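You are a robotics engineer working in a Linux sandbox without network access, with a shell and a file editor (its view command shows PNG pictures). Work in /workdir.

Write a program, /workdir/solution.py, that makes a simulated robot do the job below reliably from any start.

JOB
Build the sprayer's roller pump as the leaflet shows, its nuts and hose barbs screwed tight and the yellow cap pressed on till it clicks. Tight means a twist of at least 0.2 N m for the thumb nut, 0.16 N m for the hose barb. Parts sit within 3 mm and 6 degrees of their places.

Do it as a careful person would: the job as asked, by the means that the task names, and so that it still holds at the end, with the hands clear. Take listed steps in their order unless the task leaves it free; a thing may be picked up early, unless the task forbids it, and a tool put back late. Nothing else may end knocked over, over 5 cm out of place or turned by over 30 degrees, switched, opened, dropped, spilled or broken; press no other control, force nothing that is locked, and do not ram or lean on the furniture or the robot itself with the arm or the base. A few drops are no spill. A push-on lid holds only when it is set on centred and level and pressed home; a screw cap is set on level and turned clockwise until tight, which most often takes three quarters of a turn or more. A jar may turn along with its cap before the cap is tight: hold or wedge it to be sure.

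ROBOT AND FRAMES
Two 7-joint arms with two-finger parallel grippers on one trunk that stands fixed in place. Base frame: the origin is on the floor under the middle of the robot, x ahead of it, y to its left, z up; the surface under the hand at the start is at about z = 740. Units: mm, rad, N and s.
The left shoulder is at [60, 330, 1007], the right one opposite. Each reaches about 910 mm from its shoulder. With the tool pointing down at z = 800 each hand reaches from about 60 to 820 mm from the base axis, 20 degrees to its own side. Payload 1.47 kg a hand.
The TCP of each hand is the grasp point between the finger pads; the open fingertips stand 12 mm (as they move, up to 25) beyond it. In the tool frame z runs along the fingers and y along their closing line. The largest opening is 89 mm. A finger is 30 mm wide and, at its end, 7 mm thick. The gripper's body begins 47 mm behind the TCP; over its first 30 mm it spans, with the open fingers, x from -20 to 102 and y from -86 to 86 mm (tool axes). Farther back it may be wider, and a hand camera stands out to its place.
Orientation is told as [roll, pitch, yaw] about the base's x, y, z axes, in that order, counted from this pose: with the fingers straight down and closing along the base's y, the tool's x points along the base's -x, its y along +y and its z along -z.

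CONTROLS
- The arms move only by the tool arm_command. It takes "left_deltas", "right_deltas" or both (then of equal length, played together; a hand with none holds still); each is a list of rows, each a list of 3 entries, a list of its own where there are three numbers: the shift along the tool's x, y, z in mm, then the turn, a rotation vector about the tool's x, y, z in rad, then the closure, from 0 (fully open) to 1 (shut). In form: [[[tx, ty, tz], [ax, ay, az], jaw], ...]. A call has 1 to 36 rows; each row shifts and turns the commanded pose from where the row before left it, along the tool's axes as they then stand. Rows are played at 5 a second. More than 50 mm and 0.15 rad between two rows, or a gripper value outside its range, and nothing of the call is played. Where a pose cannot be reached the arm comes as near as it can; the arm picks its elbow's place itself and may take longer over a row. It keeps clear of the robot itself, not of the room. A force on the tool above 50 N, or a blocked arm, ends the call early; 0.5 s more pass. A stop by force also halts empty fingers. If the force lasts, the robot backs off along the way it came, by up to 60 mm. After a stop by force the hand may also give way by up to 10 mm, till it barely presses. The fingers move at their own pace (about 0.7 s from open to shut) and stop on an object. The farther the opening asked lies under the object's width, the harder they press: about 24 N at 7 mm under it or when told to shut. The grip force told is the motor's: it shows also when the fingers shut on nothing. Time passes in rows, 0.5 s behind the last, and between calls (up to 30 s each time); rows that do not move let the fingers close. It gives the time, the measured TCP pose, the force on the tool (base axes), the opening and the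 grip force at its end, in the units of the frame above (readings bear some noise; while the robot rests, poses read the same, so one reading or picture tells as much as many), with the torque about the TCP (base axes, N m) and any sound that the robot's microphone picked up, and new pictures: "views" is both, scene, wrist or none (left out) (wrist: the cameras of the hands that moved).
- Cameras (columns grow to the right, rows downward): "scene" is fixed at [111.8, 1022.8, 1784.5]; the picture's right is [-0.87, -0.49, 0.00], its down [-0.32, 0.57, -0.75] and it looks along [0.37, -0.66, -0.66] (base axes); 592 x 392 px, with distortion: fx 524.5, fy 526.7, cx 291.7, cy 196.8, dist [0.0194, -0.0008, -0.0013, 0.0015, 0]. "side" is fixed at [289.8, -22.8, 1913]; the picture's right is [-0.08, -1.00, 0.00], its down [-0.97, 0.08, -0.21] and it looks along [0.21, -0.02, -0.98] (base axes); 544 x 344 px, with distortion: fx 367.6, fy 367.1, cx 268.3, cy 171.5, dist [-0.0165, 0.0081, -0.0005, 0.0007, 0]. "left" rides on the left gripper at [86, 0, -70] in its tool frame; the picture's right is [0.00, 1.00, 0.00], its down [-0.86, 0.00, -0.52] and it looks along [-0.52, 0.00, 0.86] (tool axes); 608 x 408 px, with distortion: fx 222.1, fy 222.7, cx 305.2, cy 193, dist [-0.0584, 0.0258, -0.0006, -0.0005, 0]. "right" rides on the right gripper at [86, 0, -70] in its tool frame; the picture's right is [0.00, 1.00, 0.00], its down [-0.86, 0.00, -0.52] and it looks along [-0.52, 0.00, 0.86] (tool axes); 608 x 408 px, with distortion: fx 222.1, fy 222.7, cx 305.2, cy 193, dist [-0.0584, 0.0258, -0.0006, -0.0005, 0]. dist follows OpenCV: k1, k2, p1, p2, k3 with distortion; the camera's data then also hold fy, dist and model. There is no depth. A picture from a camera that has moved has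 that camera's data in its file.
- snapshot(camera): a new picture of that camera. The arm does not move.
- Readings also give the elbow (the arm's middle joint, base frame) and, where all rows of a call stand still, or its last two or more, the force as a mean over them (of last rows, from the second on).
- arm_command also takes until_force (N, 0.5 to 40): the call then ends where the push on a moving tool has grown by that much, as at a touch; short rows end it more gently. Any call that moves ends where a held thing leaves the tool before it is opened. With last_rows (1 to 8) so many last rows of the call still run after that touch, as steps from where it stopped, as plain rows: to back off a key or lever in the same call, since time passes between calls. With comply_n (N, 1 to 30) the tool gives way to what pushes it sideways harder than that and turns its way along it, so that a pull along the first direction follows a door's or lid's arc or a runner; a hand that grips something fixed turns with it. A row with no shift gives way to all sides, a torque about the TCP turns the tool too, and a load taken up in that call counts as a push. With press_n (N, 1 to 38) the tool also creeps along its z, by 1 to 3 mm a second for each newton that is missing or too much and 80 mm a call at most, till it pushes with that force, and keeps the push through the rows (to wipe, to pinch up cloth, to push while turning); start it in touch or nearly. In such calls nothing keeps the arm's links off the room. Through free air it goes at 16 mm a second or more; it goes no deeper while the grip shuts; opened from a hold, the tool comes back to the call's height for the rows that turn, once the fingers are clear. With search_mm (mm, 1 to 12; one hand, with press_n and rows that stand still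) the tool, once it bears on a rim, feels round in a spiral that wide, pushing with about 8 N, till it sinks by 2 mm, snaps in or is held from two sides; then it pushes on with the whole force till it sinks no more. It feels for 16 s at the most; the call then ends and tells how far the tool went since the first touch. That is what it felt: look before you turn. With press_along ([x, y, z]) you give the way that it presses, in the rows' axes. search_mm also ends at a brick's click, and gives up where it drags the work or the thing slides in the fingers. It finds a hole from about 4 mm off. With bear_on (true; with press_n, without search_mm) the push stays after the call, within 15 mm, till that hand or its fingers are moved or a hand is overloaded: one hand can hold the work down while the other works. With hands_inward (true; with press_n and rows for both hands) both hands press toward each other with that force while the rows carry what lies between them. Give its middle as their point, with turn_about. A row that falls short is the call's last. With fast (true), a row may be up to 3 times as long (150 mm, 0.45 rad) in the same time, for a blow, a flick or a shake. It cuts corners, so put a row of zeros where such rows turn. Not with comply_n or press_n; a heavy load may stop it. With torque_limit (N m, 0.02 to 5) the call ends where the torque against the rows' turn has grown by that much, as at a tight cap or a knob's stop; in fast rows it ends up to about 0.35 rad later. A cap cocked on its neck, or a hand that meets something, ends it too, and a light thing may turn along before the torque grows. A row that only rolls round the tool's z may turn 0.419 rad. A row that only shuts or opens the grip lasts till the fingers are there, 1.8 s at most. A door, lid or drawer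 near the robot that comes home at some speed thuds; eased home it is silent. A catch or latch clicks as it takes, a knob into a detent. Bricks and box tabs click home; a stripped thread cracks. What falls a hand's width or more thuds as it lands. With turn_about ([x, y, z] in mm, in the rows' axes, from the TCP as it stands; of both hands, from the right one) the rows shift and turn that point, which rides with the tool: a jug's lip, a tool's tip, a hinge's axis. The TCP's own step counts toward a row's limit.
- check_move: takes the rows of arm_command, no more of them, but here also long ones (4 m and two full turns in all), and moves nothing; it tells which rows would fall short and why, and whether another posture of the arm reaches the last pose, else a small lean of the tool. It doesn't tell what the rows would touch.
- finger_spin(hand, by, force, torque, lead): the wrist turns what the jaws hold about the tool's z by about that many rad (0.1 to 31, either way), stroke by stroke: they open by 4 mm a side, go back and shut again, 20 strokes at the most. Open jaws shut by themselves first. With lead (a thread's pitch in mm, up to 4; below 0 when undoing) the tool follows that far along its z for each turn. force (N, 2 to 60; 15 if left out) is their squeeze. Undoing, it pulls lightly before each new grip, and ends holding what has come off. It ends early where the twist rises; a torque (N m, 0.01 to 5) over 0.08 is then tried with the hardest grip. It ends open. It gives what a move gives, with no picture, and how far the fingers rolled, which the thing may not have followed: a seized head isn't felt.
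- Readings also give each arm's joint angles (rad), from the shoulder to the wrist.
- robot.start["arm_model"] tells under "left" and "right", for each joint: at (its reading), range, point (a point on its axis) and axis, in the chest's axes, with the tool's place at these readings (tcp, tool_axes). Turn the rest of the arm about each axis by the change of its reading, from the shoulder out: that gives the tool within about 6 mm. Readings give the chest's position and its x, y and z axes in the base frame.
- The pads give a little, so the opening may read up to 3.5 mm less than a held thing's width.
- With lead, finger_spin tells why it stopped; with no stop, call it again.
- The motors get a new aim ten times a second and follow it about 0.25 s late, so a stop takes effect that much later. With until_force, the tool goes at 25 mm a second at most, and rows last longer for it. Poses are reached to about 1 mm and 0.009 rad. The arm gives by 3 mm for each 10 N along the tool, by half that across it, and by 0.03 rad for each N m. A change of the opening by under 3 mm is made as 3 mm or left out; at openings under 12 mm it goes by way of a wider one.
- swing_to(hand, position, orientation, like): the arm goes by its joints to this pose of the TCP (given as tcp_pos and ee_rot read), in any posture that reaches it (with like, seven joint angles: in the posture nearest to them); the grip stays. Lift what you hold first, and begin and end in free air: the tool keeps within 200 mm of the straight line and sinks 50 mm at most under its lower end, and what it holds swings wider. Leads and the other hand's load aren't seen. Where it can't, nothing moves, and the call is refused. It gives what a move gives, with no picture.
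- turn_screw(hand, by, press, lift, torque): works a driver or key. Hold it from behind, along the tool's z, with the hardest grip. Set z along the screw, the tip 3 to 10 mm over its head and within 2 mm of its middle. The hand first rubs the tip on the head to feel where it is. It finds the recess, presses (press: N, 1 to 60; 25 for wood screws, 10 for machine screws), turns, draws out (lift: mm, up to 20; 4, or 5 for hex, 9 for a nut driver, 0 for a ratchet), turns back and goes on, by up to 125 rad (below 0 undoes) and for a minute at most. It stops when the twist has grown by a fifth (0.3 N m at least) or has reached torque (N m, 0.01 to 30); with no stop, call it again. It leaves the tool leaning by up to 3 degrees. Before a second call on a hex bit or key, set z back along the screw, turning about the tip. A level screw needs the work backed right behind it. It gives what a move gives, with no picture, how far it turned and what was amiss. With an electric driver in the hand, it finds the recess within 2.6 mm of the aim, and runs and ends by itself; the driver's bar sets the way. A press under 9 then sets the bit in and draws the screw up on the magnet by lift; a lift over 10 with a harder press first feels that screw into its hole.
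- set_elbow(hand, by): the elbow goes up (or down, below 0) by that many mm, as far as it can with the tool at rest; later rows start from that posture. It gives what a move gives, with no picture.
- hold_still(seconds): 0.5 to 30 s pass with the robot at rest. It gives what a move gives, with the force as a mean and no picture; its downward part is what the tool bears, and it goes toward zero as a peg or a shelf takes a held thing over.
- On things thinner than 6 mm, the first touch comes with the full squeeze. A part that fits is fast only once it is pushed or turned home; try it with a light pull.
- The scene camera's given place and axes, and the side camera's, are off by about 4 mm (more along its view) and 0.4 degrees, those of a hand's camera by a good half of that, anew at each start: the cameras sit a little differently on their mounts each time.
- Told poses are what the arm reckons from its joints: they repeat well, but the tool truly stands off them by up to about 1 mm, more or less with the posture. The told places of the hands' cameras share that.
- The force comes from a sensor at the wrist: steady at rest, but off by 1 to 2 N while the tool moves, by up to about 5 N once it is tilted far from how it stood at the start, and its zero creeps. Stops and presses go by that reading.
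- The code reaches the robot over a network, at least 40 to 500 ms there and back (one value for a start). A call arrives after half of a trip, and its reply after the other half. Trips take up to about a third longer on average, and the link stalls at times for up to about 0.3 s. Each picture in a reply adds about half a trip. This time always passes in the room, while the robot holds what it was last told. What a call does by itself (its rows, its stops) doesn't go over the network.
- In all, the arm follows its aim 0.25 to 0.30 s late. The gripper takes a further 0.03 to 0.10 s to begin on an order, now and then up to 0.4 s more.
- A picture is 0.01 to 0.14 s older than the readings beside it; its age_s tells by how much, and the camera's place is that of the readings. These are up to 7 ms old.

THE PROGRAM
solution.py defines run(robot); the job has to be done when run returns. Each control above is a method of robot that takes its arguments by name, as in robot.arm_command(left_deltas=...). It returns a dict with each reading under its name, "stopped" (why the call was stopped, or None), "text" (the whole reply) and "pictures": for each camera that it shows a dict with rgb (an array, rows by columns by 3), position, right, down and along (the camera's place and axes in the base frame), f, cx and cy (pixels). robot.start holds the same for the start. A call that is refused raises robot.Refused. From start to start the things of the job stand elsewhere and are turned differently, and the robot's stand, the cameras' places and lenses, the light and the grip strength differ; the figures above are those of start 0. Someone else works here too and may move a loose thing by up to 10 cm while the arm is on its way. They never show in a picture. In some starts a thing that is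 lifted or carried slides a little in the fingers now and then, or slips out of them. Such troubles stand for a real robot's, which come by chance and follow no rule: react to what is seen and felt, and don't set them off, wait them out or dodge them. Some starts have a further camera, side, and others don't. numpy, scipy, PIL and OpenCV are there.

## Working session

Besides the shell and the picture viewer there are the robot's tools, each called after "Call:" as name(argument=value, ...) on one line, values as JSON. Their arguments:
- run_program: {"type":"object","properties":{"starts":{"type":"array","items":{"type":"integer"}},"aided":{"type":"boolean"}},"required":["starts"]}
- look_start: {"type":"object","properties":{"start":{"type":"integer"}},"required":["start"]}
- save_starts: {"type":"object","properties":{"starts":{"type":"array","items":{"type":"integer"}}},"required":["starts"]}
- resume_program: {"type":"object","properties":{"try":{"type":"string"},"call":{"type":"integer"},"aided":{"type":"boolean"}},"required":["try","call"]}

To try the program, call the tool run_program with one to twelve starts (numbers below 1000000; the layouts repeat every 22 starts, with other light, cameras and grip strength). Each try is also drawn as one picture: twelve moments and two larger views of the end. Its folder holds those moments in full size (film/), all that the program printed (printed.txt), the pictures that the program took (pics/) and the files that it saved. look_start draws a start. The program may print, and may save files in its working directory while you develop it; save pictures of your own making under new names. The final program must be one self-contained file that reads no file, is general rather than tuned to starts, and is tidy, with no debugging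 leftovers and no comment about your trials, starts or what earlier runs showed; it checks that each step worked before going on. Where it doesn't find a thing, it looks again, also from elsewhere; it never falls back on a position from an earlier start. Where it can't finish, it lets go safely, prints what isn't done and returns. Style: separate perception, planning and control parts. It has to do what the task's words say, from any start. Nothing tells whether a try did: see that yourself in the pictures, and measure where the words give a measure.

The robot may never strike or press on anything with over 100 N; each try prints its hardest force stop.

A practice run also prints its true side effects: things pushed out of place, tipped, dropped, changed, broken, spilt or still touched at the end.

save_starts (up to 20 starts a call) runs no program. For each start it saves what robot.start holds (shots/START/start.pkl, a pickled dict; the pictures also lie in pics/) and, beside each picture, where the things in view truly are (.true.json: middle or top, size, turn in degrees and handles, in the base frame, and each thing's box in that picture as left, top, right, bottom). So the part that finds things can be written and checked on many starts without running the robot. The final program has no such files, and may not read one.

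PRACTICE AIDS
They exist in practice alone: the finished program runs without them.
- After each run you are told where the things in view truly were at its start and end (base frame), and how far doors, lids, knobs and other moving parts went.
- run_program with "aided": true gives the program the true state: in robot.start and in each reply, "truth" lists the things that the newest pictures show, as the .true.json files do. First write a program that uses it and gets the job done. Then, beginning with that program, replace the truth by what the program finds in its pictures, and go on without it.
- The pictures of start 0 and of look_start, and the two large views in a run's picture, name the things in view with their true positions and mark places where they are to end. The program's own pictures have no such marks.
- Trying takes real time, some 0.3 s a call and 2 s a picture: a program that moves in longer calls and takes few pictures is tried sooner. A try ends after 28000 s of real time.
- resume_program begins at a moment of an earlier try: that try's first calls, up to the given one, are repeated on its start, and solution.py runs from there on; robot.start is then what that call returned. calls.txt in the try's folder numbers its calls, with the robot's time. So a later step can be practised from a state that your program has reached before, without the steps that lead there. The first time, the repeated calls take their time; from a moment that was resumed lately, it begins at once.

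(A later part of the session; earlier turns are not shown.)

```bash
cd /workdir; cat src/20_view* src/25_world*
```

```text
# ======================================================================================================================
# Perception
# ======================================================================================================================

TABLE_COLOUR = np.array([92.0, 118.0, 102.0])
DOUBTFUL, LIKELY, SURE = 0.7, 0.98, 1.15
MOUNT_SPREAD = np.array([2.5, 2.5, 2.5, 0.005, 0.005, 0.005])

# Tests on a pixel's redness log(R/G), blueness log(B/G) and brightness (the table's is 1), after white balance.
COLOURS = {
    'table': lambda red, blue, light: red < -0.125,
    'pale': lambda red, blue, light: (abs(red) < 0.125) & (blue > -0.3) & (light > 0.78),
    'dark': lambda red, blue, light: (red > -0.125) & (red < 0.2) & (blue > -0.3) & (light < 0.82),
    'yellow': lambda red, blue, light: (red > -0.1) & (blue < -0.27) & (blue < -0.13 - 1.7 * red) & (light > 0.3),
    'wood': lambda red, blue, light: (red > 0.11) & (blue < -0.08) & (blue > -0.13 - 1.7 * red) & (light > 0.8),
    'brown': lambda red, blue, light: (red > 0.08) & (blue < 0.2 - 0.55 * red) & (light < 1.05),
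    'grey': lambda red, blue, light: abs(red) < 0.125,
    'shiny': lambda red, blue, light: (red > -0.1) & (blue > -0.15 - 0.9 * red) & (light > 0.7),
    'orange': lambda red, blue, light: red > 0.25,
    'red': lambda red, blue, light: (red > 0.5) & (blue > -0.3),
}


class Camera:
    """A hand's camera: its pose in the tool frame, and its last known colour balance."""

    def __init__(self, picture, tool):
        axes = np.column_stack([picture['right'], picture['down'], picture['along']])
        self.mount = inverse(tool) @ frame(picture['position'], Rotation.from_matrix(axes).as_matrix())
        self.gain = np.ones(3)

    def balance(self, rgb):
        """Sets the gains that give the table its known colour, if enough of it shows."""
        pixels = rgb[::2, ::2].reshape(-1, 3) + 1.0
        pixels = pixels[pixels[:, 1] > 35]
        green = np.log(pixels[:, 1] / pixels[:, 0]) + 0.5 * np.log(pixels[:, 1] / pixels[:, 2])
        greenest = np.sort(green)[-1000:].min(initial=1)
        if greenest > 0.15:
            self.gain = TABLE_COLOUR / np.median(pixels[green > greenest - 0.15], axis=0)


class View:
    """One picture of a hand's camera, rid of its distortion."""

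    def __init__(self, picture, camera, tool, width):
        self.camera, self.tool, self.width = camera, tool, width
        self.lens = np.array([[picture['f'], 0, picture['cx']], [0, picture['fy'], picture['cy']], [0, 0, 1]])
        self.size = picture['rgb'].shape[1::-1]
        camera.balance(picture['rgb'])
        source, _ = cv2.initUndistortRectifyMap(self.lens, np.asarray(picture['dist'], float), None, self.lens,
                                                self.size, cv2.CV_32FC2)
        image = cv2.remap((picture['rgb'] * camera.gain).astype(np.float32), source, None, cv2.INTER_CUBIC)
        self.image = cv2.GaussianBlur(image, (0, 0), 0.6)
        self.inside = ((source > 0) & (source < np.subtract(self.size, 1))).all(axis=2)
        self.remount()

    def remount(self):
        """Takes over the camera's place on its mount as now known."""
        self.pose = self.tool @ self.camera.mount
        self.eye = self.pose[:3, 3]
        self.matrix = self.lens @ inverse(self.pose)[:3]
        covered = (~self.inside).astype(np.uint8)
        for solid in gripper(round(self.width)).solids[:6]:
            pixels = self.project(apply(self.tool @ GRIPPER_IN_TOOL, solid.corners()))
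            cv2.fillConvexPoly(covered, cv2.convexHull(pixels.round().astype(np.int32)), 1)
        covered[int(0.86 * self.size[1]):] = 1
        covered[0] = covered[:, 0] = covered[:, -1] = 1
        self.clear = cv2.dilate(covered, np.ones((7, 7), np.uint8)) == 0
        self.masks = {}

    def project(self, points):
        seen = points @ self.matrix[:, :3].T + self.matrix[:, 3]
        return seen[..., :2] / np.maximum(seen[..., 2:], 1)

    def places(self, points):
        """Where points fall in the flattened picture; points outside it fall on its border."""
        u, v, w = self.matrix[:, :3] @ points.reshape(-1, 3).T + self.matrix[:, 3:]
        w = np.maximum(w, 1)
        columns = np.minimum(np.maximum(u / w + 0.5, 0), self.size[0] - 1).astype(np.int32)
        rows = np.minimum(np.maximum(v / w + 0.5, 0), self.size[1] - 1).astype(np.int32)
        return (rows * self.size[0] + columns).reshape(points.shape[:-1])

    def rays(self, pixels):
        flat = (np.asarray(pixels, float) - self.lens[:2, 2]) / np.diag(self.lens)[:2]
        return unit(np.concatenate([flat, np.ones_like(flat[..., :1])], axis=-1)) @ self.pose[:3, :3].T

    def at_height(self, pixels, z):
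        rays = self.rays(pixels)
        return self.eye + rays * (z - self.eye[2]) / np.minimum(rays[..., 2:], -0.05)

    def mask(self, colour):
        if colour not in self.masks:
            r, g, b = cv2.split(np.maximum(self.image, 0) + 2)
            self.masks[colour] = COLOURS[colour](np.log(r / g), np.log(b / g), g / TABLE_COLOUR[1]) & self.clear
        return self.masks[colour]

    def sees(self, points, others=()):
        """Which points show in the picture, covered neither by the gripper nor by other things."""
        seen = self.clear.take(self.places(points))
        for other in others:
            if seen.any():
                seen[seen] = ~other.hides(points[seen], self.eye)
        return seen

    def nearest_edges(self, pixels, normals, span):
        """Offsets (px) along the normals to the picture's nearest strong edges, and the strengths of these."""
        offsets = np.arange(-round(2 * span) - 2, round(2 * span) + 3) / 2
        profile = 0
        for side in (-1, 0, 1):
            line = (pixels + side * normals[:, ::-1] * [-1, 1])[:, None] + normals[:, None] * offsets[:, None]
            profile = profile + cv2.remap(self.image, line.astype(np.float32), None, cv2.INTER_CUBIC) / 3
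        slope = norm(profile[:, 2:] - profile[:, :-2])
        before, here, after = slope[:, :-2], slope[:, 1:-1], slope[:, 2:]
        offsets = offsets[2:-2]
        merit = np.where((here > before) & (here >= after), np.sqrt(here) * np.exp(-(offsets / span) ** 2 / 0.72), 0)
        best = np.arange(len(pixels)), merit.argmax(axis=1)
        bend = np.minimum(before[best] - 2 * here[best] + after[best], -1e-6)
        fine = np.clip(0.25 * (before[best] - after[best]) / bend, -0.5, 0.5)
        return offsets[best[1]] + fine, np.where(merit[best] > 0, here[best], 0)


def in_the_way(thing, others, eye):
    """The other things that come near the line of sight to a thing."""
    middle = thing.middle
    length = norm(eye - middle)
    toward = (eye - middle) / length
    near = []
    for other in others:
        away = other.middle - middle
        miss = norm(away - toward * np.clip(away @ toward, 0, length))
        if other is not thing and miss < other.kind.shape.reach + thing.kind.shape.reach:
            near.append(other)
    return near


def outline(thing, view, others):
    """The thing's edges that the view shows, as points and tangents."""
    eye = apply(inverse(thing.pose), view.eye)
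    points, tangents = thing.kind.shape.edges(eye)
    shown = view.sees(apply(thing.pose, points))
    shown[shown] = ~thing.kind.shape.hides(points[shown], eye)
    points, tangents = apply(thing.pose, points[shown]), tangents[shown] @ thing.pose[:3, :3].T
    shown = view.sees(points, in_the_way(thing, others, view.eye))
    return points[shown], tangents[shown]


def edge_equations(thing, view, points, tangents, span):
    """How far the picture's edges lie from the thing's, and how that changes as the thing or the camera moves."""
    pixels = view.project(points)
    along = unit(view.project(points + 0.1 * tangents) - pixels)
    normals = along[:, ::-1] * [1, -1]
    misses, strengths = view.nearest_edges(pixels, normals, span)
    pull = np.column_stack([np.sum((view.project(points + 0.1 * axis) - pixels) * normals, 1) / 0.1
                            for axis in (X, Y, Z)])
    by_thing = np.hstack([pull, np.cross(points - thing.middle, pull)])
    axes = view.pose[:3, :3]
    by_camera = -np.hstack([pull @ axes, np.cross(points - view.eye, pull) @ axes])
    return misses, np.clip((strengths - 4) / 14, 0, 1), by_thing, by_camera


def resting_spread(thing, place=6.0, height=0.4):
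    """How far a thing on a level top may be off, as a 6x6 covariance of shift and turn."""
    spread = np.diag([place ** 2, place ** 2, height ** 2, 0.003 ** 2, 0.003 ** 2, 0])
    standing = abs(thing.axis[2]) > 0.99
    if not standing or thing.kind.period:
        spread[5, 5] = 0.15 ** 2
    if not standing:
        tipping = unit(np.cross(Z, thing.axis))
        spread[3:, 3:] += 0.02 ** 2 * np.outer(tipping, tipping)
        if thing.kind is ROTOR:
            spread[3:, 3:] += 0.15 ** 2 * np.outer(thing.axis, thing.axis)
    return spread + 1e-8 * np.eye(6)


def fit(things, spread, views, others=(), spans=(5, 3.5, 2.5, 1.5, 1.5), camera=None):
    """Moves the things, and the camera on its mount if one is given, until their edges lie on the pictures' edges.

    spread is the covariance of the things' shifts and turns. Returns the share of the edges that are borne out.
    """
    size = 6 * len(things) + 6
    stiffness = np.linalg.inv(block_diag(spread, np.diag(MOUNT_SPREAD ** 2)))
    moved, borne_out = np.zeros(size), 0.0
    for span in spans:
        rows, misses, weights = [], [], []
        for (k, thing), view in itertools.product(enumerate(things), views):
            points, tangents = outline(thing, view, [*things, *others])
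            if len(points) > 3:
                zoom = max(1.0, view.lens[0, 0] / norm(thing.middle - view.eye)) if span > 2 else 1.0
                miss, weight, by_thing, by_camera = edge_equations(thing, view, points, tangents, span * zoom)
                row = np.zeros((len(points), size))
                row[:, 6 * k:6 * k + 6] = by_thing
                row[:, -6:] = by_camera * (view.camera is camera)
                rows.append(row / zoom), misses.append(miss / zoom), weights.append(weight)
        if not rows:
            return 0.0
        rows, misses, weights = np.vstack(rows), np.concatenate(misses), np.concatenate(weights)
        step = np.zeros(size)
        for _ in range(6):
            trust = weights / (1 + ((misses - rows @ step) / (0.25 * span)) ** 2)
            step = np.linalg.solve(rows.T @ (rows * trust[:, None]) + stiffness,
                                   rows.T @ (trust * misses) - stiffness @ moved)
        moved += step
        for thing, own in zip(things, step.reshape(-1, 6)):
            thing.pose = shifted(turned(thing.pose, own[3:], thing.middle), own[:3])
        if camera:
            camera.mount = camera.mount @ frame(step[-6:-3], turn(step[-3:]))
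            for view in views:
                view.remount()
        borne_out = float(np.mean(weights * (abs(misses - rows @ step) < 0.9)))
    return borne_out


def colour_share(colour, points, views, others=()):
    """For each point, the share of the views in which it shows in this colour."""
    hits, counts = 0.0, 0.0
    for view in views:
        places = view.places(points)
        seen = view.sees(points[0], others)[None] if others else view.clear.take(places)
        hits, counts = hits + (seen & view.mask(colour).take(places)), counts + seen
    return (hits + 0.005) / (counts + 0.01)


def likeness(kind, poses, views, others=()):
    """How well poses agree with the pictures' colours, 1 at best. A single pose may have others in front of it."""
    score = 1.0
    for colour, points, weight in kind.spots:
        points = points @ poses[:, :3, :3].transpose(0, 2, 1) + poses[:, None, :3, 3]
        share = colour_share(colour, points, views, others)
        score = score - abs(weight) * (1 - share if weight > 0 else share ** 3).mean(axis=1)
    return score


def wrong_ends(thing, views):
    """How strongly the views show a hole where the thing has a closed end, or none where it has one: 0 to 1."""
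    wrong, weights, radius = 0.0, 0.1, max(thing.kind.bores, default=0)
    for bore, z, outward in zip(thing.kind.bores, (0, thing.kind.height), (-1, 1)):
        inner, rim = (apply(thing.pose, ring(r, z, 8)) for r in (0.5 * radius, radius + 2))
        for view in views:
            weight = max(0.0, outward * unit(view.eye - rim.mean(axis=0)) @ thing.axis - 0.3) * view.sees(rim).all()
            darkest, around = (view.image[..., 1].take(view.places(points)) for points in (inner, rim))
            hollow = darkest.min() < 0.7 * np.median(around)
            wrong, weights = wrong + weight * (hollow != (bore > 0)), weights + weight
    return wrong / weights


def examine(thing, views, others, place=6.0):
    """Fits a resting thing to the views. Returns how well its edges, and how well its colours, are borne out."""
    edges = fit([thing], resting_spread(thing, place), views, others)
    tall = [other for other in others if other.kind.height > 50]
    return edges - 0.4 * wrong_ends(thing, views), likeness(thing.kind, thing.pose[None], views, tall)[0]


def bright_disc(centre, radius, view, others):
    """The middle of a bright level disc within a few mm of a point; None if too little of its rim shows."""
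    spokes = ring(1, 0, 36)
    spokes = spokes[view.sees(centre + (radius + 1) * spokes + 2 * Z, others)]
    if len(spokes) < 24:
        return None
    centres = centre + np.array([(x, y, 0) for x, y in itertools.product(np.linspace(-4.5, 4.5, 37), repeat=2)])
    inner, outer = (cv2.remap(view.image[..., 1], view.project(centres[:, None] + r * spokes).astype(np.float32), None,
                              cv2.INTER_LINEAR) for r in (radius - 0.6, radius + 0.6))
    return centres[(inner - outer).mean(axis=1).argmax()]


def best_views(point, views, others, count=5):
    """The views that show a point from nearest and steepest."""
    around = point + np.vstack([ring(8, 0, 4), [[0, 0, 0]]])
    clear = [view for view in views if view.sees(around, others).sum() >= 4]
    return sorted(clear, key=lambda view: norm(view.eye - point) / unit(view.eye - point)[2] ** 2)[:count]


def blobs(colour, view, least, most):
    """The middles of patches of a colour that would cover between least and most square mm of the table."""
    mask = cv2.morphologyEx(view.mask(colour).astype(np.uint8), cv2.MORPH_OPEN, np.ones((2, 2), np.uint8))
    if colour == 'red':
        mask = cv2.morphologyEx(mask, cv2.MORPH_CLOSE, np.ones((31, 31), np.uint8))
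    _, _, stats, middles = cv2.connectedComponentsWithStats(mask)
    for area, pixel in zip(stats[1:, cv2.CC_STAT_AREA], middles[1:]):
        if area > 15:
            a, b, c = view.at_height(pixel + np.array([[0, 0], [1, 0], [0, 1]]), TABLE + 15)
            if least < area * norm(np.cross(b - a, c - a)) < most:
                yield pixel


def levels_under(point, fixtures):
    """The heights at which something may rest near a point."""
    levels = [TABLE]
    for fixture in fixtures:
        if fixture.distance(np.array([[point[0], point[1], TABLE + 1]]))[0] < 20:
            levels += [TABLE + level for level in fixture.kind.levels]
    return levels


def guess_rest(kind, rotations, level, view, pixel, views):
    """The resting thing of a kind, near a pixel's line of sight, that agrees best with the views; and its likeness."""
    poses = []
    for rotation in rotations:
        middle = rotation @ kind.spots[0][1].mean(axis=0)
        lift = level - (kind.shape.corners @ rotation[2]).min()
        poses.append(frame(view.at_height(pixel, lift + middle[2]) - middle, rotation))
    poses = np.array(poses)
    for stage, step in enumerate(np.geomspace(max(6, kind.shape.reach / 5), 1.5, 3 + int(kind.shape.reach / 50))):
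        poses = np.repeat(poses, 9, axis=0)
        poses[:, :2, 3] += np.tile(list(itertools.product((-step, 0, step), repeat=2)), (len(poses) // 9, 1))
        scores = likeness(kind, poses, views)
        poses = poses[np.argsort(-scores)[:max(60 >> stage, 8)]]
    return Thing(kind, poses[0]), float(scores.max())


def overlap(thing, others):
    inner = apply(thing.pose, thing.kind.spots[0][1])
    return any(np.mean(other.distance(inner) < -1.5) > 0.1 for other in others)


def borne(thing, others):
    """Whether the table or another thing lies right under the thing's lowest points."""
    corners = thing.corners
    lowest = corners[corners[:, 2] < corners[:, 2].min() + 1]
    return lowest[0, 2] < TABLE + 2 or any(other.distance(lowest.mean(axis=0)) < 3 for other in others)


def on_bench(point):
    return 230 < point[0] < 1000 and abs(point[1]) < 900


def recognise(kinds, view, pixel, views, others):
    """The resting thing of one of the kinds that best explains the views near a pixel's line of sight; its scores."""
    levels = levels_under(view.at_height(pixel, TABLE + 20), others)
    guesses = [guess_rest(kind, rotations, level, view, pixel, views[:4])
               for kind in kinds for rotations in kind.rests() for level in levels]
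    guesses = [(thing, score) for thing, score in guesses if borne(thing, others) and not overlap(thing, others)]
    least = max([0.5] + [score for _, score in guesses]) - 0.3
    scores = {thing: examine(thing, views, others) for thing, score in guesses if score > least}
    best = max(scores, key=lambda thing: scores[thing][0] + scores[thing][1] / 2, default=None)
    return best, scores.get(best, (0.0, 0.0))


def detect(kinds, views, known, wanted=on_bench, enough=None):
    """Finds resting things of some kinds that share a colour. Returns them with their scores, the surest first."""
    colour, reach = kinds[0].colour, max(kind.shape.reach for kind in kinds)
    seeds = [(view, pixel) for view in views for pixel in blobs(colour, view, 0.15 * reach ** 2, 4 * reach ** 2)]
    seeds.sort(key=lambda seed: seed[0].rays(seed[1])[2])
    found, tried = [], []
    for view, pixel in seeds:
        spot = view.at_height(pixel, TABLE + 20)
        if not wanted(spot) or sum(norm(spot - other) < 0.5 * reach for other in tried) > 1:
            continue
        others = known + [thing for _, thing in found]
        if any(other.hides(spot[None] - 10 * unit(view.eye - spot), view.eye)[0]
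               for other in others if other.kind.colour == colour or other.kind.height > 30):
            continue
        tried.append(spot)
        thing, scores = recognise(kinds, view, pixel, best_views(spot, views, known) or [view], others)
        if sum(scores) > DOUBTFUL:
            found.append((sum(scores), thing))
        if sum(score > SURE for score, _ in found) == (enough or sum(kind.count for kind in kinds)):
            break
    return sorted(found, key=lambda pair: -pair[0])


class Bench:
    """The table top as far as the views show it, with the leaflet and whatever else stands about on it."""

    PITCH, CORNER = 5.0, np.array([150.0, -950.0, TABLE])

    def __init__(self, views):
        self.cells = self.grid(190, 400) + self.CORNER
        bare = np.any([view.mask('table').take(view.places(self.cells)) for view in views], axis=0)
        labels, _ = ndimage.label(ndimage.binary_opening(bare, iterations=2))
        top = self.cells[labels == 1 + np.bincount(labels.ravel(), minlength=2)[1:].argmax()]
        self.top = Prism(cv2.convexHull(top[:, :2].astype(np.float32))[:, 0], -1e4, 1e4)
        self.covered = ~bare & (self.top.distance(self.cells) < 0)

    def grid(self, *counts):
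        return np.moveaxis(np.indices((*counts, 1)), 0, -1)[:, :, 0] * self.PITCH

    def holds(self, points, margin=10):
        return self.top.distance(np.asarray(points)) < -margin

    def leaflet(self):
        """The leaflet is known by its foot edge, with covered table behind it and bare table before and beside it."""
        half, finds = LEAFLET_WIDTH / 2 - self.PITCH, []
        for yaw in np.radians(np.arange(-45, 46)):
            local = (self.grid(101, 101) - [50 * self.PITCH, 50 * self.PITCH, 0]) @ turn(Z * yaw)
            under = box(0, 40, -half, half, -1, 1).distance(local) < 0
            around = (box(-25, 40, -half - 25, half + 25, -1, 1).distance(local) < 0) & ~under
            scores = cv2.filter2D(self.covered.astype(np.float32), -1, under / under.sum() - around / around.sum())
            finds.append((scores.max(), yaw, self.cells.reshape(-1, 3)[scores.argmax()]))
        score, yaw, place = max(finds, key=lambda find: find[0])
        return [Thing(TENT, frame(place - 2 * heading(yaw), turn(Z * yaw)) @ LEAFLET_STANDING)] * int(score > 0.6)

    def clutter(self, known):
        """Columns over the wider patches of covered table that no known thing explains."""
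        unexplained = self.covered.copy()
        for thing in known:
            shadow = Prism(cv2.convexHull(thing.corners[:, :2].astype(np.float32))[:, 0], -1e4, 1e4)
            unexplained[unexplained] = shadow.distance(self.cells[unexplained]) > (90 if thing.kind is TENT else 15)
        labels, count = ndimage.label(ndimage.binary_opening(unexplained, np.ones((9, 9))))
        plans = [cv2.convexHull(self.cells[labels == 1 + k, :2].astype(np.float32))[:, 0] for k in range(count)]
        return [Thing(Kind('clutter', 1, Shape([Prism(plan, 0, 200)]), 'pale'), frame(TABLE * Z)) for plan in plans]


class World:
    """What is known of the bench: the pump, the parts in it, the loose parts, and the things to keep clear of."""

    def __init__(self, pump):
        self.pump, self.bench = pump, None
        self.fixtures, self.seated, self.loose, self.doubtful = [], [], [], []

    @property
    def things(self):
        return [self.pump, *self.seated, *self.fixtures, *self.loose]

    @property
    def rotor(self):
        return next(thing for thing in self.seated if thing.kind is ROTOR)

    def besides(self, *things):
        return [other for other in self.things if other not in things]

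    def lacking(self, kind):
        return kind.count - sum(thing.kind is kind for thing in self.things)

    def open_ground(self, point):
        return self.bench.holds(point) and all(fixture.distance(point) > 3 for fixture in self.fixtures
                                               if not fixture.kind.levels)

    def add_found(self, kinds, views, into):
        """Looks for things of some kinds in the views and adds as many as are lacking."""
        for _, group in itertools.groupby(kinds, key=lambda kind: kind.colour if kind is not PLATE else None):
            group = [kind for kind in group if self.lacking(kind)]
            if group:
                for score, thing in detect(group, views, self.things, self.open_ground, sum(map(self.lacking, group))):
                    (into if score > LIKELY and self.lacking(thing.kind) else self.doubtful).append(thing)

    def map_bench(self, views):
        """Finds everything on the bench that is not yet in the pump."""
        self.bench = Bench(views)
        self.fixtures, self.loose, self.doubtful = self.bench.leaflet(), [], []
        self.add_found((ROLLER_RACK, ROTOR_BLOCK), views, self.fixtures)
        self.add_found(PARTS, views, self.loose)
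        self.fixtures += self.bench.clutter(self.things)

    def confirm(self, thing, views):
        """Fits a loose part to close views, tipped over if that suits them better. Returns whether it is there."""
        others = self.besides(thing)
        edges = examine(thing, views, others, 3.0)[0]
        for rival in list(thing.other_rests()) if thing.kind.bores else []:
            if (more := examine(rival, views, others)[0]) > edges + 0.1:
                thing.pose, edges = rival.pose, more
        bare = colour_share('table', apply(thing.pose, thing.kind.spots[0][1])[None], views).mean()
        return edges > 0.4 and bare < 0.2

    def end_face_share(self, thing, views):
        """How much of a sunken part's end face shows in its colour; what is hidden counts half."""
        colour, radius = END_FACES[thing.kind]
        points = apply(thing.pose, ring(radius, thing.kind.height, 24))
        return colour_share(colour, points[None], views, self.besides(thing)).mean()

    def locate_rollers(self, views):
        """Finds where each seated roller stands in its slot."""
        offsets = {thing: [] for thing in self.seated if thing.kind is ROLLER}
        for view in views:
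            self.locate_pump([view])
            for roller, seen in offsets.items():
                top = bright_disc(apply(roller.pose, ROLLER.height * Z), 8.2, view, [self.pump, self.rotor])
                seen += [] if top is None else [top - self.rotor.middle]
        for roller, seen in offsets.items():
            if seen:
                roller.pose[:2, 3] = (self.rotor.middle + np.median(seen, axis=0))[:2]

    def locate_pump(self, views, others=()):
        """Fits the pump and the parts in it to the views, as one piece but for the rotor's turn and a little play."""
        things = [self.pump] + [thing for thing in self.seated if thing.kind in (ROTOR, PLATE)]
        spread = np.kron(np.ones((len(things),) * 2), np.diag([2.0, 2.0, 1.5, 0, 0, 0]) ** 2)
        play = {PUMP: (0.01, 0.002), ROTOR: (0.15, 0.1), PLATE: (0.3, 0.01)}
        spread += block_diag(*[np.diag([shift, shift, 0.05, 0.001, 0.001, spin]) ** 2
                               for shift, spin in (play[thing.kind] for thing in things)])
        before = self.pump.pose
        borne_out = fit(things, spread, views, [*self.besides(*things), *others], spans=(3, 2.5, 1.5, 1.5))
        for thing in self.seated:
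            if thing not in things:
                thing.pose = self.pump.pose @ inverse(before) @ thing.pose
        return borne_out
```

```bash
cd /workdir; cat src/30_plan*
```

```text
# ======================================================================================================================
# Planning
# ======================================================================================================================

FACINGS = np.arange(24) * np.pi / 12
HALF_FINGER = 15.3


@dataclass(frozen=True)
class Grip:
    """The stretch of a part that the fingers take: its width, its ends, and how far along it the tips go."""
    width: float
    low: float
    high: float
    depth: float
    on_shoulder: bool = False


GRIPS = {ROTOR: Grip(15, 61.6, 111, 31, True), ROLLER: Grip(19, 0, 44, 14), PLATE: Grip(47.2, 8, 24, 14, True),
         NUT: Grip(25.4, 11, 23, 11), SEAL: Grip(34.6, 0, 8, 6.5), BEARING: Grip(35, 0, 11, 8),
         BARB: Grip(18.8, 24.6, 52, 24, True), CAP: Grip(24.4, 0, 21.5, 13.5)}


@dataclass(frozen=True)
class Thread:
    """How far a part advances in one turn, and the twist (N m) that makes it tight."""
    lead: float
    tight: float


THREADS = {NUT: Thread(1.25, 0.2), BARB: Thread(2.0, 0.16)}


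@dataclass(frozen=True)
class Seat:
    """A part's place in the pump, with heights over the pump's base.

    The part's base is at height when seated, at entry when it begins to go in, and at release when the fingers have
    brought it in as far as a push can. rim is the height of what surrounds a part that sinks in.
    """
    kind: Kind
    index: int
    height: float
    entry: float
    release: float
    rim: float = 0.0

    @property
    def top(self):
        """Where fingertips come to rest on the seated part or its rim."""
        return max(self.height + self.kind.height, self.rim)

    def pose(self, world):
        pump = world.pump.pose
        if self.kind is ROLLER:
            rotor = world.rotor.pose
            slot = heading(azimuth(rotor[:3, 0]) + 2 * np.pi * self.index / SLOTS)
            widest = BORE_RADIUS - GRIPS[ROLLER].width / 2 + slot @ pump[:3, :2] @ BORE_CENTRE
            place = rotor[:3, 3] + slot * min((SLOT_RADIUS - 0.5 + widest) / 2, SLOT_RADIUS + 0.4)
        else:
            place = apply(pump, {NUT: STUDS, BARB: PORTS}.get(self.kind, np.zeros((1, 3)))[self.index])
        return frame([*place[:2], pump[2, 3] + self.height], turn(Z * azimuth(pump[:3, 0])))


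SHAFT_TOP = FLOOR - STUB + ROTOR.height
POCKET, POCKET_RIM = FACE + POCKET_FLOOR, FACE + BOSS_TOP

# The leaflet's steps, in its order.
SEATS = [Seat(kind, index, *heights) for kind, *heights in (
    (ROTOR, FLOOR - STUB, FACE - STUB, FLOOR - STUB),
    (ROLLER, FLOOR, FACE, FLOOR + GRIPS[ROLLER].depth + 2.5, FACE),
    (PLATE, FACE, SHAFT_TOP, FACE),
    (NUT, FACE + PLATE_THICKNESS, STUD_TOP, STUD_TOP - 7),
    (SEAL, POCKET, SHAFT_TOP, POCKET_RIM, POCKET_RIM),
    (BEARING, POCKET + SEAL.height, SHAFT_TOP, POCKET_RIM - 2, POCKET_RIM),
    (BARB, PORT_TOP - THREAD_LENGTH, PORT_TOP, PORT_TOP - 5.5),
    (CAP, SHAFT_TOP - 16, SHAFT_TOP, SHAFT_TOP - 15)) for index in range(kind.count)]


@dataclass
class Grasp:
    """A way to take a part: the tool's pose, the part's width once held, its span as it lies, the opening for it."""
    tool: np.ndarray
    width: float
    span: float
    opening: float = 0.0
    cost: float = 0.0

    @property
    def neat(self):
        return self.span == self.width


@dataclass
class Plan:
    """One hand takes a part and lets go of it with the tool at release: in a seat, or else on the table."""
    hand: str
    thing: Thing
    grasp: Grasp
    release: np.ndarray
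    cost: float
    seat: Seat = None

    @property
    def goal(self):
        """The part's pose when it is let go."""
        return self.release @ inverse(self.grasp.tool) @ self.thing.pose


def tool_pose(position, facing, lean=0.0):
    """The tool pointing down with its camera toward facing; a lean above 0 raises the camera."""
    return frame(position, turn(Z * (facing + np.pi)) @ turn(Y * lean) @ TOOL_DOWN)


def upright(tool, position):
    """The tool at a position, turned the shortest way to point straight down."""
    return frame(position, turn_onto(tool[:3, 2], -Z) @ tool[:3, :3])


def nearest_to(points, thing, within):
    near = points[norm(points - thing.middle) < thing.kind.shape.reach + within]
    return float(thing.distance(near).min()) if len(near) else within


def room(tool, opening, obstacles, load=None, balls=None, enough=25.0):
    """How much nearer the gripper, its load and the arm could safely come to the table or an obstacle."""
    fingers, rest = (apply(tool, points) for points in gripper_skin(round(opening)))
    groups = [(fingers, 1.0), (rest, 5.0)]
    groups += [] if load is None else [(apply(tool, load), 1.0)]
    groups += [] if balls is None else [(balls, 60.0)]
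    least = min([enough, rest[:, 2].min() - TABLE - 6] + ([] if balls is None else [balls[:, 2].min() - TABLE - 70]))
    for obstacle in obstacles:
        if norm(obstacle.middle - tool[:3, 3]) < obstacle.kind.shape.reach + 420:
            least = min(least, *(nearest_to(points, obstacle, enough + gap) - gap for points, gap in groups))
    return least


def room_from_above(tool, opening, obstacles, balls):
    """The room that there is on the way straight down to a pose."""
    least = room(tool, opening, obstacles, balls=balls)
    for rise in (15, 35):
        if least > 0:
            least = min(least, room(shifted(tool, rise * Z), opening, obstacles))
    return least


def crowding(least_room):
    return 6 / (least_room + 1.5)


def side_grasp(thing, facing, lean, aside=0.0):
    """The fingers close across the part's axis, which lies so far aside from their middle."""
    grip, tool = GRIPS[thing.kind], tool_pose((0, 0, 0), facing, lean)
    along, across = tool[:3, 2] @ thing.axis, norm(np.cross(tool[:3, 2], thing.axis))
    place = grip.high - grip.depth if along < 0 else grip.low + grip.depth
    if grip.on_shoulder:
        back = HALF_FINGER * across if along < 0 else HALF_FINGER * (1 + along) / max(across, 0.1)
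        place = max(grip.high - grip.depth, grip.low + 1 + back)
    lying = abs(thing.axis[2]) < 0.5
    if lying and along < 0:
        place = max(place, 1 + HALF_FINGER * across - 5 * along)
    tip = apply(thing.pose, place * Z) + 5 * lying * tool[:3, 2]
    short = max(0.0, thing.corners[:, 2].min() + 1.5 + HALF_FINGER * abs(np.sin(lean)) - tip[2])
    if lean and not lying:
        slide = np.clip(short / np.sin(lean), -10.0, 10.0)
        tip, short = tip + slide * tool[:3, 0], short - slide * np.sin(lean)
    tool[:3, 3] = tip + short * Z - fingertip(grip.width) * tool[:3, 2] + aside * tool[:3, 0]
    return Grasp(tool, grip.width, grip.width, cost=2 * abs(lean) + abs(aside) / 9) if place < grip.high + 4 else None


def neat_grasps(thing):
    """Grasps that hold a part in a known way."""
    tilt, toward = tilt_of(thing.pose), azimuth(thing.axis)
    if np.sin(tilt) < 0.07:
        leans = np.radians((0, 12, 24, 33, 42) if tilt < 1 else (-34, -30, 0, 24, 42, 57))
        found = [side_grasp(thing, facing, lean) for facing in FACINGS for lean in leans]
    elif tilt < 0.7:
        found = [side_grasp(thing, toward + flip, sign * tilt + more)
                 for flip, sign in ((np.pi, 1), (0, -1)) for more in (0, 0.3, 0.6)]
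    else:
        found = [side_grasp(thing, toward + flip, lean)
                 for flip in (0, np.pi) for lean in np.radians((-34, -30, -25, 0, 15, 30, 42))]
    return [grasp for grasp in found if grasp]


def rough_grasp(thing, tool, spot):
    """The fingers close round a spot on a lying part's axis, and the part swivels into line between them."""
    slant = abs(tool[:3, 1] @ thing.axis)
    width = GRIPS[thing.kind].width if slant < 0.7 else thing.kind.height
    tool = frame(apply(thing.pose, spot * Z) + (4 - fingertip(width)) * tool[:3, 2], tool[:3, :3])
    skin = apply(inverse(tool) @ thing.pose, thing.kind.skin)
    between = skin[abs(skin[:, 0]) < HALF_FINGER + 2.5, 1]
    if 0.7 < slant < 0.95 or len(between) < 0.15 * len(skin):
        return None
    tool = tool @ frame(Y * (between.min() + between.max()) / 2)
    span = np.ptp(between)
    low = min(apply(tool, gripper_skin(round(gap))[0])[:, 2].min() for gap in (width, span + 7))
    sunk = max(0.0, thing.corners[:, 2].min() + 1.2 - low)
    off_centre = abs(apply(inverse(tool), thing.middle)[0])
    cost = 2 + 2 * tilt_of(tool @ frame(rotation=TOOL_DOWN)) + 3 * min(slant, 1 - slant) + off_centre / 15
    return Grasp(shifted(tool, sunk * Z), width, span, cost=cost) if sunk < 3 else None


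def awkward_grasps(thing):
    """More grasps, for a part that lies in a narrow place or far off. They only serve to move it."""
    if abs(thing.axis[2]) > 0.5:
        found = [side_grasp(thing, facing, lean, aside) for facing in np.append(FACINGS, FACINGS + np.pi / 24)
                 for lean, aside in [(0, -9), (0, 9), (0.3, -9), (0.3, 9), (0.5, 0), (0.75, 0), (0.88, 0), (1, 0)]
                 if np.sin(tilt_of(thing.pose)) < 0.07]
    else:
        tools = [tool_pose((0, 0, 0), azimuth(thing.axis) + facing, lean) @ frame(rotation=turn(X * roll))
                 for facing in FACINGS for lean in (-0.3, 0, 0.3, 0.55, 0.8, 1) for roll in (-0.33, 0, 0.33)]
        found = [rough_grasp(thing, tool, spot) for tool in tools for spot in np.linspace(-4, thing.kind.height + 4, 5)]
    return [grasp for grasp in found if grasp]


def set_down(thing, grasp, righted):
    """The pose in which a part is let go, over the origin; None if the tool would lean too far for it.

    A righted part is turned about the fingers' closing line: from lying to standing, or from upside down to lying.
    """
    pointing, change = grasp.tool[:3, 2], np.eye(3)
    if righted and (not grasp.neat or abs(grasp.tool[:3, 1] @ thing.axis) > 0.5):
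        return None
    if righted and thing.axis[2] < -0.7:
        change = turn_onto(thing.axis, -unit(pointing * [1, 1, 0] + 1e-6 * X))
    elif righted:
        change = turn_onto(thing.axis, -Z if thing.kind.two_ended and pointing @ thing.axis > 0 else Z)
    pose = frame(rotation=change) @ shifted(thing.pose, -thing.middle)
    pose[2, 3] += TABLE - apply(pose, thing.kind.shape.corners)[:, 2].min()
    tool = pose @ inverse(thing.pose) @ grasp.tool
    fingers, rest = (apply(tool, points)[:, 2].min() - TABLE for points in gripper_skin(round(grasp.width)))
    drop = max(0.0, 1 - fingers, 5 - rest)
    fine = tool[2, 2] < -0.4 and tool[2, 0] > -0.58 and drop < (3 if abs(pose[2, 2]) > 0.99 else 11)
    return shifted(pose, drop * Z) if fine else None


class Planner:
    """Chooses hands, grasps, places and ways."""

    def __init__(self, world, arms):
        self.world, self.arms = world, arms
        self.shunned = []

    def shun(self, plan):
        """Makes other plans preferred to one that has failed."""
        self.shunned += [(plan.hand, plan.grasp.tool), (plan.hand, plan.release)]

    def reachable(self, hand, tools, rise):
        """For tool poses: the postures, which of them serve with room above, and what they cost."""
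        tools = np.array(tools)
        angles, fine = self.arms[hand].solve(np.concatenate([tools, frame(rise * Z) @ tools]))
        angles, fine = angles[:len(tools)], fine.reshape(2, -1).all(axis=0)
        strain = 2 * np.maximum(0, 1 - angles[:, 3]) + 2 * np.maximum(0, 0.3 - angles[:, 5])
        for tried in (tool for other, tool in self.shunned if other == hand):
            strain += 1.5 * ((norm(tools[:, :3, 3] - tried[:3, 3]) < 25) & (tools[:, :3, 0] @ tried[:3, 0] > 0.9))
        return angles, fine, strain + 0.15 * abs(angles[:, 6]) + 0.2 * abs(angles[:, 4])

    def free_grasps(self, hand, thing, grasps):
        """Those of the grasps that the hand can make, the best first."""
        if not grasps:
            return
        angles, fine, strain = self.reachable(hand, [grasp.tool for grasp in grasps], 40)
        costs = strain + [grasp.cost for grasp in grasps]
        obstacles, waiting = self.world.besides(thing), []
        for k in sorted(np.flatnonzero(fine), key=lambda k: costs[k]):
            while waiting and waiting[0].cost < costs[k] + crowding(25):
                yield waiting.pop(0)
            grasp, balls = grasps[k], self.arms[hand].balls(angles[k])[0]
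            for gap, extra in ((7, 0), (3.5, 0.8)):
                opening = min(grasp.span + 2 * gap, 88)
                least = room_from_above(grasp.tool, opening, obstacles, balls)
                if least > 0:
                    waiting.append(replace(grasp, opening=opening, cost=costs[k] + extra + crowding(least)))
                if least > 4:
                    break
            waiting.sort(key=lambda free: free.cost)
        yield from waiting

    def best_release(self, hand, thing, grasp, goals, costs, gap, rise):
        """The best of the tool poses that bring the part to one of the goals: cost and index, or None."""
        tools = np.array(goals) @ inverse(thing.pose) @ grasp.tool
        angles, fine, strain = self.reachable(hand, tools, rise)
        costs = strain + costs + 0.1 * abs(angles[:, 6] - self.arms[hand].solve(grasp.tool)[0][0, 6])
        obstacles, best = self.world.besides(thing), None
        for k in sorted(np.flatnonzero(fine), key=lambda k: costs[k])[:60]:
            if best and best[0] < costs[k] + crowding(8):
                break
            balls = self.arms[hand].balls(angles[k])[0]
            least = room_from_above(shifted(tools[k], 3 * Z), grasp.width + 2 * gap, obstacles, balls)
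            if least > 0 and (not best or costs[k] + crowding(least) < best[0]):
                best = costs[k] + crowding(least), k, tools[k]
        return best

    def seat_release(self, hand, thing, grasp, seat):
        period = thing.kind.period if thing.kind is not BARB else 0
        spins = np.arange(0, 2 * np.pi - 0.01, period) if period else FACINGS
        above = shifted(seat.pose(self.world), (seat.release - seat.height) * Z)
        goals = [turned(above, Z * spin) for spin in spins]
        return self.best_release(hand, thing, grasp, goals, 0, 3.5, seat.entry - seat.release + 10)

    def serves(self, hand, seat):
        """Whether the hand could put a part into the seat."""
        thing = Thing(seat.kind, seat.pose(self.world))
        facing = azimuth(thing.middle - self.arms[hand].shoulder)
        return self.seat_release(hand, thing, side_grasp(thing, facing, 0), seat) is not None

    def into_seat(self, hand, thing, seats):
        """A plan that takes the part along its axis and puts it straight into one of the seats."""
        grasps = [grasp for grasp in neat_grasps(thing) if grasp.tool[:3, 2] @ thing.axis < -0.995]
        for grasp in itertools.islice(self.free_grasps(hand, thing, grasps), 5):
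            for seat in seats:
                best = self.seat_release(hand, thing, grasp, seat)
                if best:
                    return Plan(hand, thing, grasp, best[2], grasp.cost + best[0], seat)
        return None

    def free_spots(self, thing, hands):
        """Places on the table, clear of everything else, that one of the hands reaches with ease; the nearest first."""
        spots = np.array([(x, y, TABLE) for x in range(320, 720, 35) for y in range(-520, 700, 35)])
        spots = spots[self.world.bench.holds(spots, 70)]
        away = np.array([norm((spots - self.arms[hand].shoulder)[:, :2]) for hand in hands])
        spots = spots[((away > 360) & (away < 640)).any(axis=0)]
        gaps = np.min([other.distance(spots + 10 * Z) for other in self.world.besides(thing)], axis=0)
        gaps -= thing.kind.shape.reach
        costs = (norm(spots - thing.middle) + 0.5 * norm(spots - self.world.pump.middle)) / 300 + 30 / (gaps.clip(1) + 5)
        order = [k for k in np.argsort(costs) if gaps[k] > 20]
        return spots[order], costs[order]

    def table_releases(self, hand, thing, grasp, takers, righted):
        """Plans that set a grasped part down within the takers' reach; if it will not stand there, each turned anew."""
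        spots, costs = self.free_spots(thing, takers)
        near = np.flatnonzero(norm((spots - self.arms[hand].shoulder)[:, :2]) < 680)[:30:3]
        pose = set_down(thing, grasp, righted)
        if pose is None or not len(near):
            return
        goals = [frame(spots[k] * [1, 1, 0], turn(Z * yaw)) @ pose for k in near for yaw in FACINGS]
        extra = np.repeat(costs[near], len(FACINGS))
        for _ in range(1 if abs(pose[2, 2]) > 0.99 else 12):
            best = self.best_release(hand, thing, grasp, goals, extra, 6, 60)
            if not best:
                break
            yield Plan(hand, thing, grasp, best[2], grasp.cost + best[0] + 3)
            extra[best[1] % len(FACINGS)::len(FACINGS)] += 5

    def onto_table(self, hand, thing, grasps, takers, righted):
        """Plans that take a part with one of the grasps and set it down within the takers' reach."""
        grasps = [grasp for grasp in grasps if set_down(thing, grasp, righted) is not None]
        for grasp in itertools.islice(self.free_grasps(hand, thing, grasps), 6):
            yield from self.table_releases(hand, thing, grasp, takers, righted)

    def put_away(self, hand, thing, grasp):
        """A plan that sets a held part down anywhere, or None."""
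        plans = (self.table_releases(hand, thing, grasp, [hand], righted) for righted in (True, False))
        return next(itertools.chain.from_iterable(plans), None)

    def plan(self, things, seats, last_hand):
        """The next move that brings one of the parts nearer to one of the seats, or None."""
        hands = sorted(self.arms, key=lambda hand: hand != last_hand)
        served = {hand: list(itertools.islice((seat for seat in seats if self.serves(hand, seat)), 2))
                  for hand in hands}
        takers = [hand for hand in hands if served[hand]]
        for hand in hands:
            nearest = sorted(things, key=lambda thing: norm(thing.middle - self.arms[hand].shoulder))
            plans = (self.into_seat(hand, thing, served[hand]) for thing in nearest if served[hand])
            if plan := next((plan for plan in plans if plan), None):
                return plan
        for grasps_of, thing in itertools.product((neat_grasps, awkward_grasps), things if takers else []):
            if plan := self.bring_nearer(thing, grasps_of(thing), hands, takers):
                return plan
        for thing in things if takers else []:
            if plan := self.clear_around(thing, hands):
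                return plan
        return None

    def clear_around(self, thing, hands):
        """A plan that takes the nearest loose neighbour away from a part."""
        gaps = {other: other.distance(thing.middle) for other in self.world.loose if other is not thing}
        for other in sorted((other for other in gaps if gaps[other] < 90), key=gaps.get):
            if plan := self.bring_nearer(other, neat_grasps(other) + awkward_grasps(other), hands, hands):
                return plan
        return None

    def bring_nearer(self, thing, grasps, hands, takers):
        """A plan that stands the part within the takers' reach, or else leaves it where it can be righted."""
        for righted in (True, False):
            fetchers = takers if righted and thing.axis[2] > -0.7 else hands
            plans = [next((plan for plan in self.onto_table(hand, thing, grasps, fetchers, righted)
                           if self.leads_on(plan, takers)), None) for hand in hands]
            if any(plans):
                return min(filter(None, plans), key=lambda plan: plan.cost)
        return None

    def leads_on(self, plan, takers):
        """Whether the plan leaves the part standing, or where it can be righted."""
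        thing, pose = plan.thing, plan.thing.pose
        thing.rest_at(plan.goal)
        further = (plan for hand in self.arms
                   for plan in itertools.islice(self.onto_table(hand, thing, neat_grasps(thing), takers, True), 2))
        possible = thing.axis[2] > 0.99 or any(self.leads_on(plan, takers) for plan in further)
        thing.pose = pose
        return possible

    def roller_push(self, roller):
        """The hand and tool pose that set a long edge of the shut fingertips across the outer half of a roller's top."""
        outward = unit((roller.middle - self.world.rotor.middle) * [1, 1, 0])
        edge = apply(roller.pose, ROLLER.height * Z) + 4.5 * outward
        tools = [turned(tool_pose(edge - 7 * outward + fingertip(0) * Z, azimuth(outward) + side * np.pi / 2),
                        0.1 * np.cross(Z, outward), edge) for side in (-1, 1)]
        choices = []
        for hand in self.arms:
            _, fine, strain = self.reachable(hand, tools, 60)
            choices += [(cost, hand, tool) for cost, tool in zip(strain + 10 * ~fine, tools)]
        return min(choices, key=lambda choice: choice[0])[1:]

    def lookout(self, hand, thing, preferred=None):
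        """A tool pose from which the hand's camera has the clearest view of a thing; the preferred one if it serves."""
        arm, others = self.arms[hand], self.world.besides(thing)
        points = apply(thing.pose, thing.kind.spots[0][1])
        bearing = azimuth(thing.middle - arm.shoulder)
        choices = [] if preferred is None else [preferred]
        choices += [tool_pose(thing.middle + height * Z, bearing + facing)
                    for height in (110, 160) for facing in sorted(wrap(FACINGS[::2]), key=abs)]
        best = -np.inf, None
        for tool in map(arm.within_reach, choices):
            eye = apply(tool, CAMERA_IN_TOOL)
            hidden = np.any([other.hides(points, eye) for other in others], axis=0).mean()
            merit = 1 - hidden + min(0.0, room(tool, 50, [thing, *others]))
            if merit > 0.8:
                return tool
            best = max(best, (merit, tool), key=lambda pair: pair[0])
        return best[1]

    def way(self, hand, start, angles, goal, opening, load):
        """Poses to pass through, straight up from the start first and straight down to the goal last."""
        arm, obstacles = self.arms[hand], self.world.things
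        skin = np.vstack([gripper_skin(round(opening))[0]] + ([] if load is None else [load]))
        best = -np.inf, None
        for pull, floor in itertools.product((0, 130), TABLE + np.array([65, 90, 120, 155, 200])):
            ends = [arm.within_reach(shifted(pose, max(0, floor - apply(pose, skin)[:, 2].min()) * Z))
                    for pose in (start, goal)]
            postures = list(arm.solve(ends)[0])
            if ends[0][2, 3] < start[2, 3] + 1:
                ends[0], postures[0] = start, angles
            if pull:
                middle = arm.forward(np.mean(postures, axis=0)[None])[0][0]
                ends.insert(1, shifted(middle, pull * unit((arm.shoulder - middle[:3, 3]) * [1, 1, 0])))
                posture, fine = arm.solve(ends[1])
                if not fine[0]:
                    continue
                postures.insert(1, posture[0])
            path = np.vstack([np.linspace(a, b, 4 + int(12 * abs(b - a)[:4].max() + 3 * abs(b - a)[4:].max()))
                              for a, b in zip(postures, postures[1:])])
            tools = arm.forward(path)[0]
            rooms = [min(room(tool, opening, obstacles, load, balls), apply(tool, skin)[:, 2].min() - TABLE - 10)
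                     for tool, balls in zip(tools, arm.balls(path))]
            merit = min(rooms) - min(22, rooms[0] - 2, rooms[-1] - 2) if min(rooms) > 8 else min(rooms) - 22
            if merit >= 0:
                return ends
            best = max(best, (merit, ends), key=lambda pair: pair[0])
        return best[1]
```

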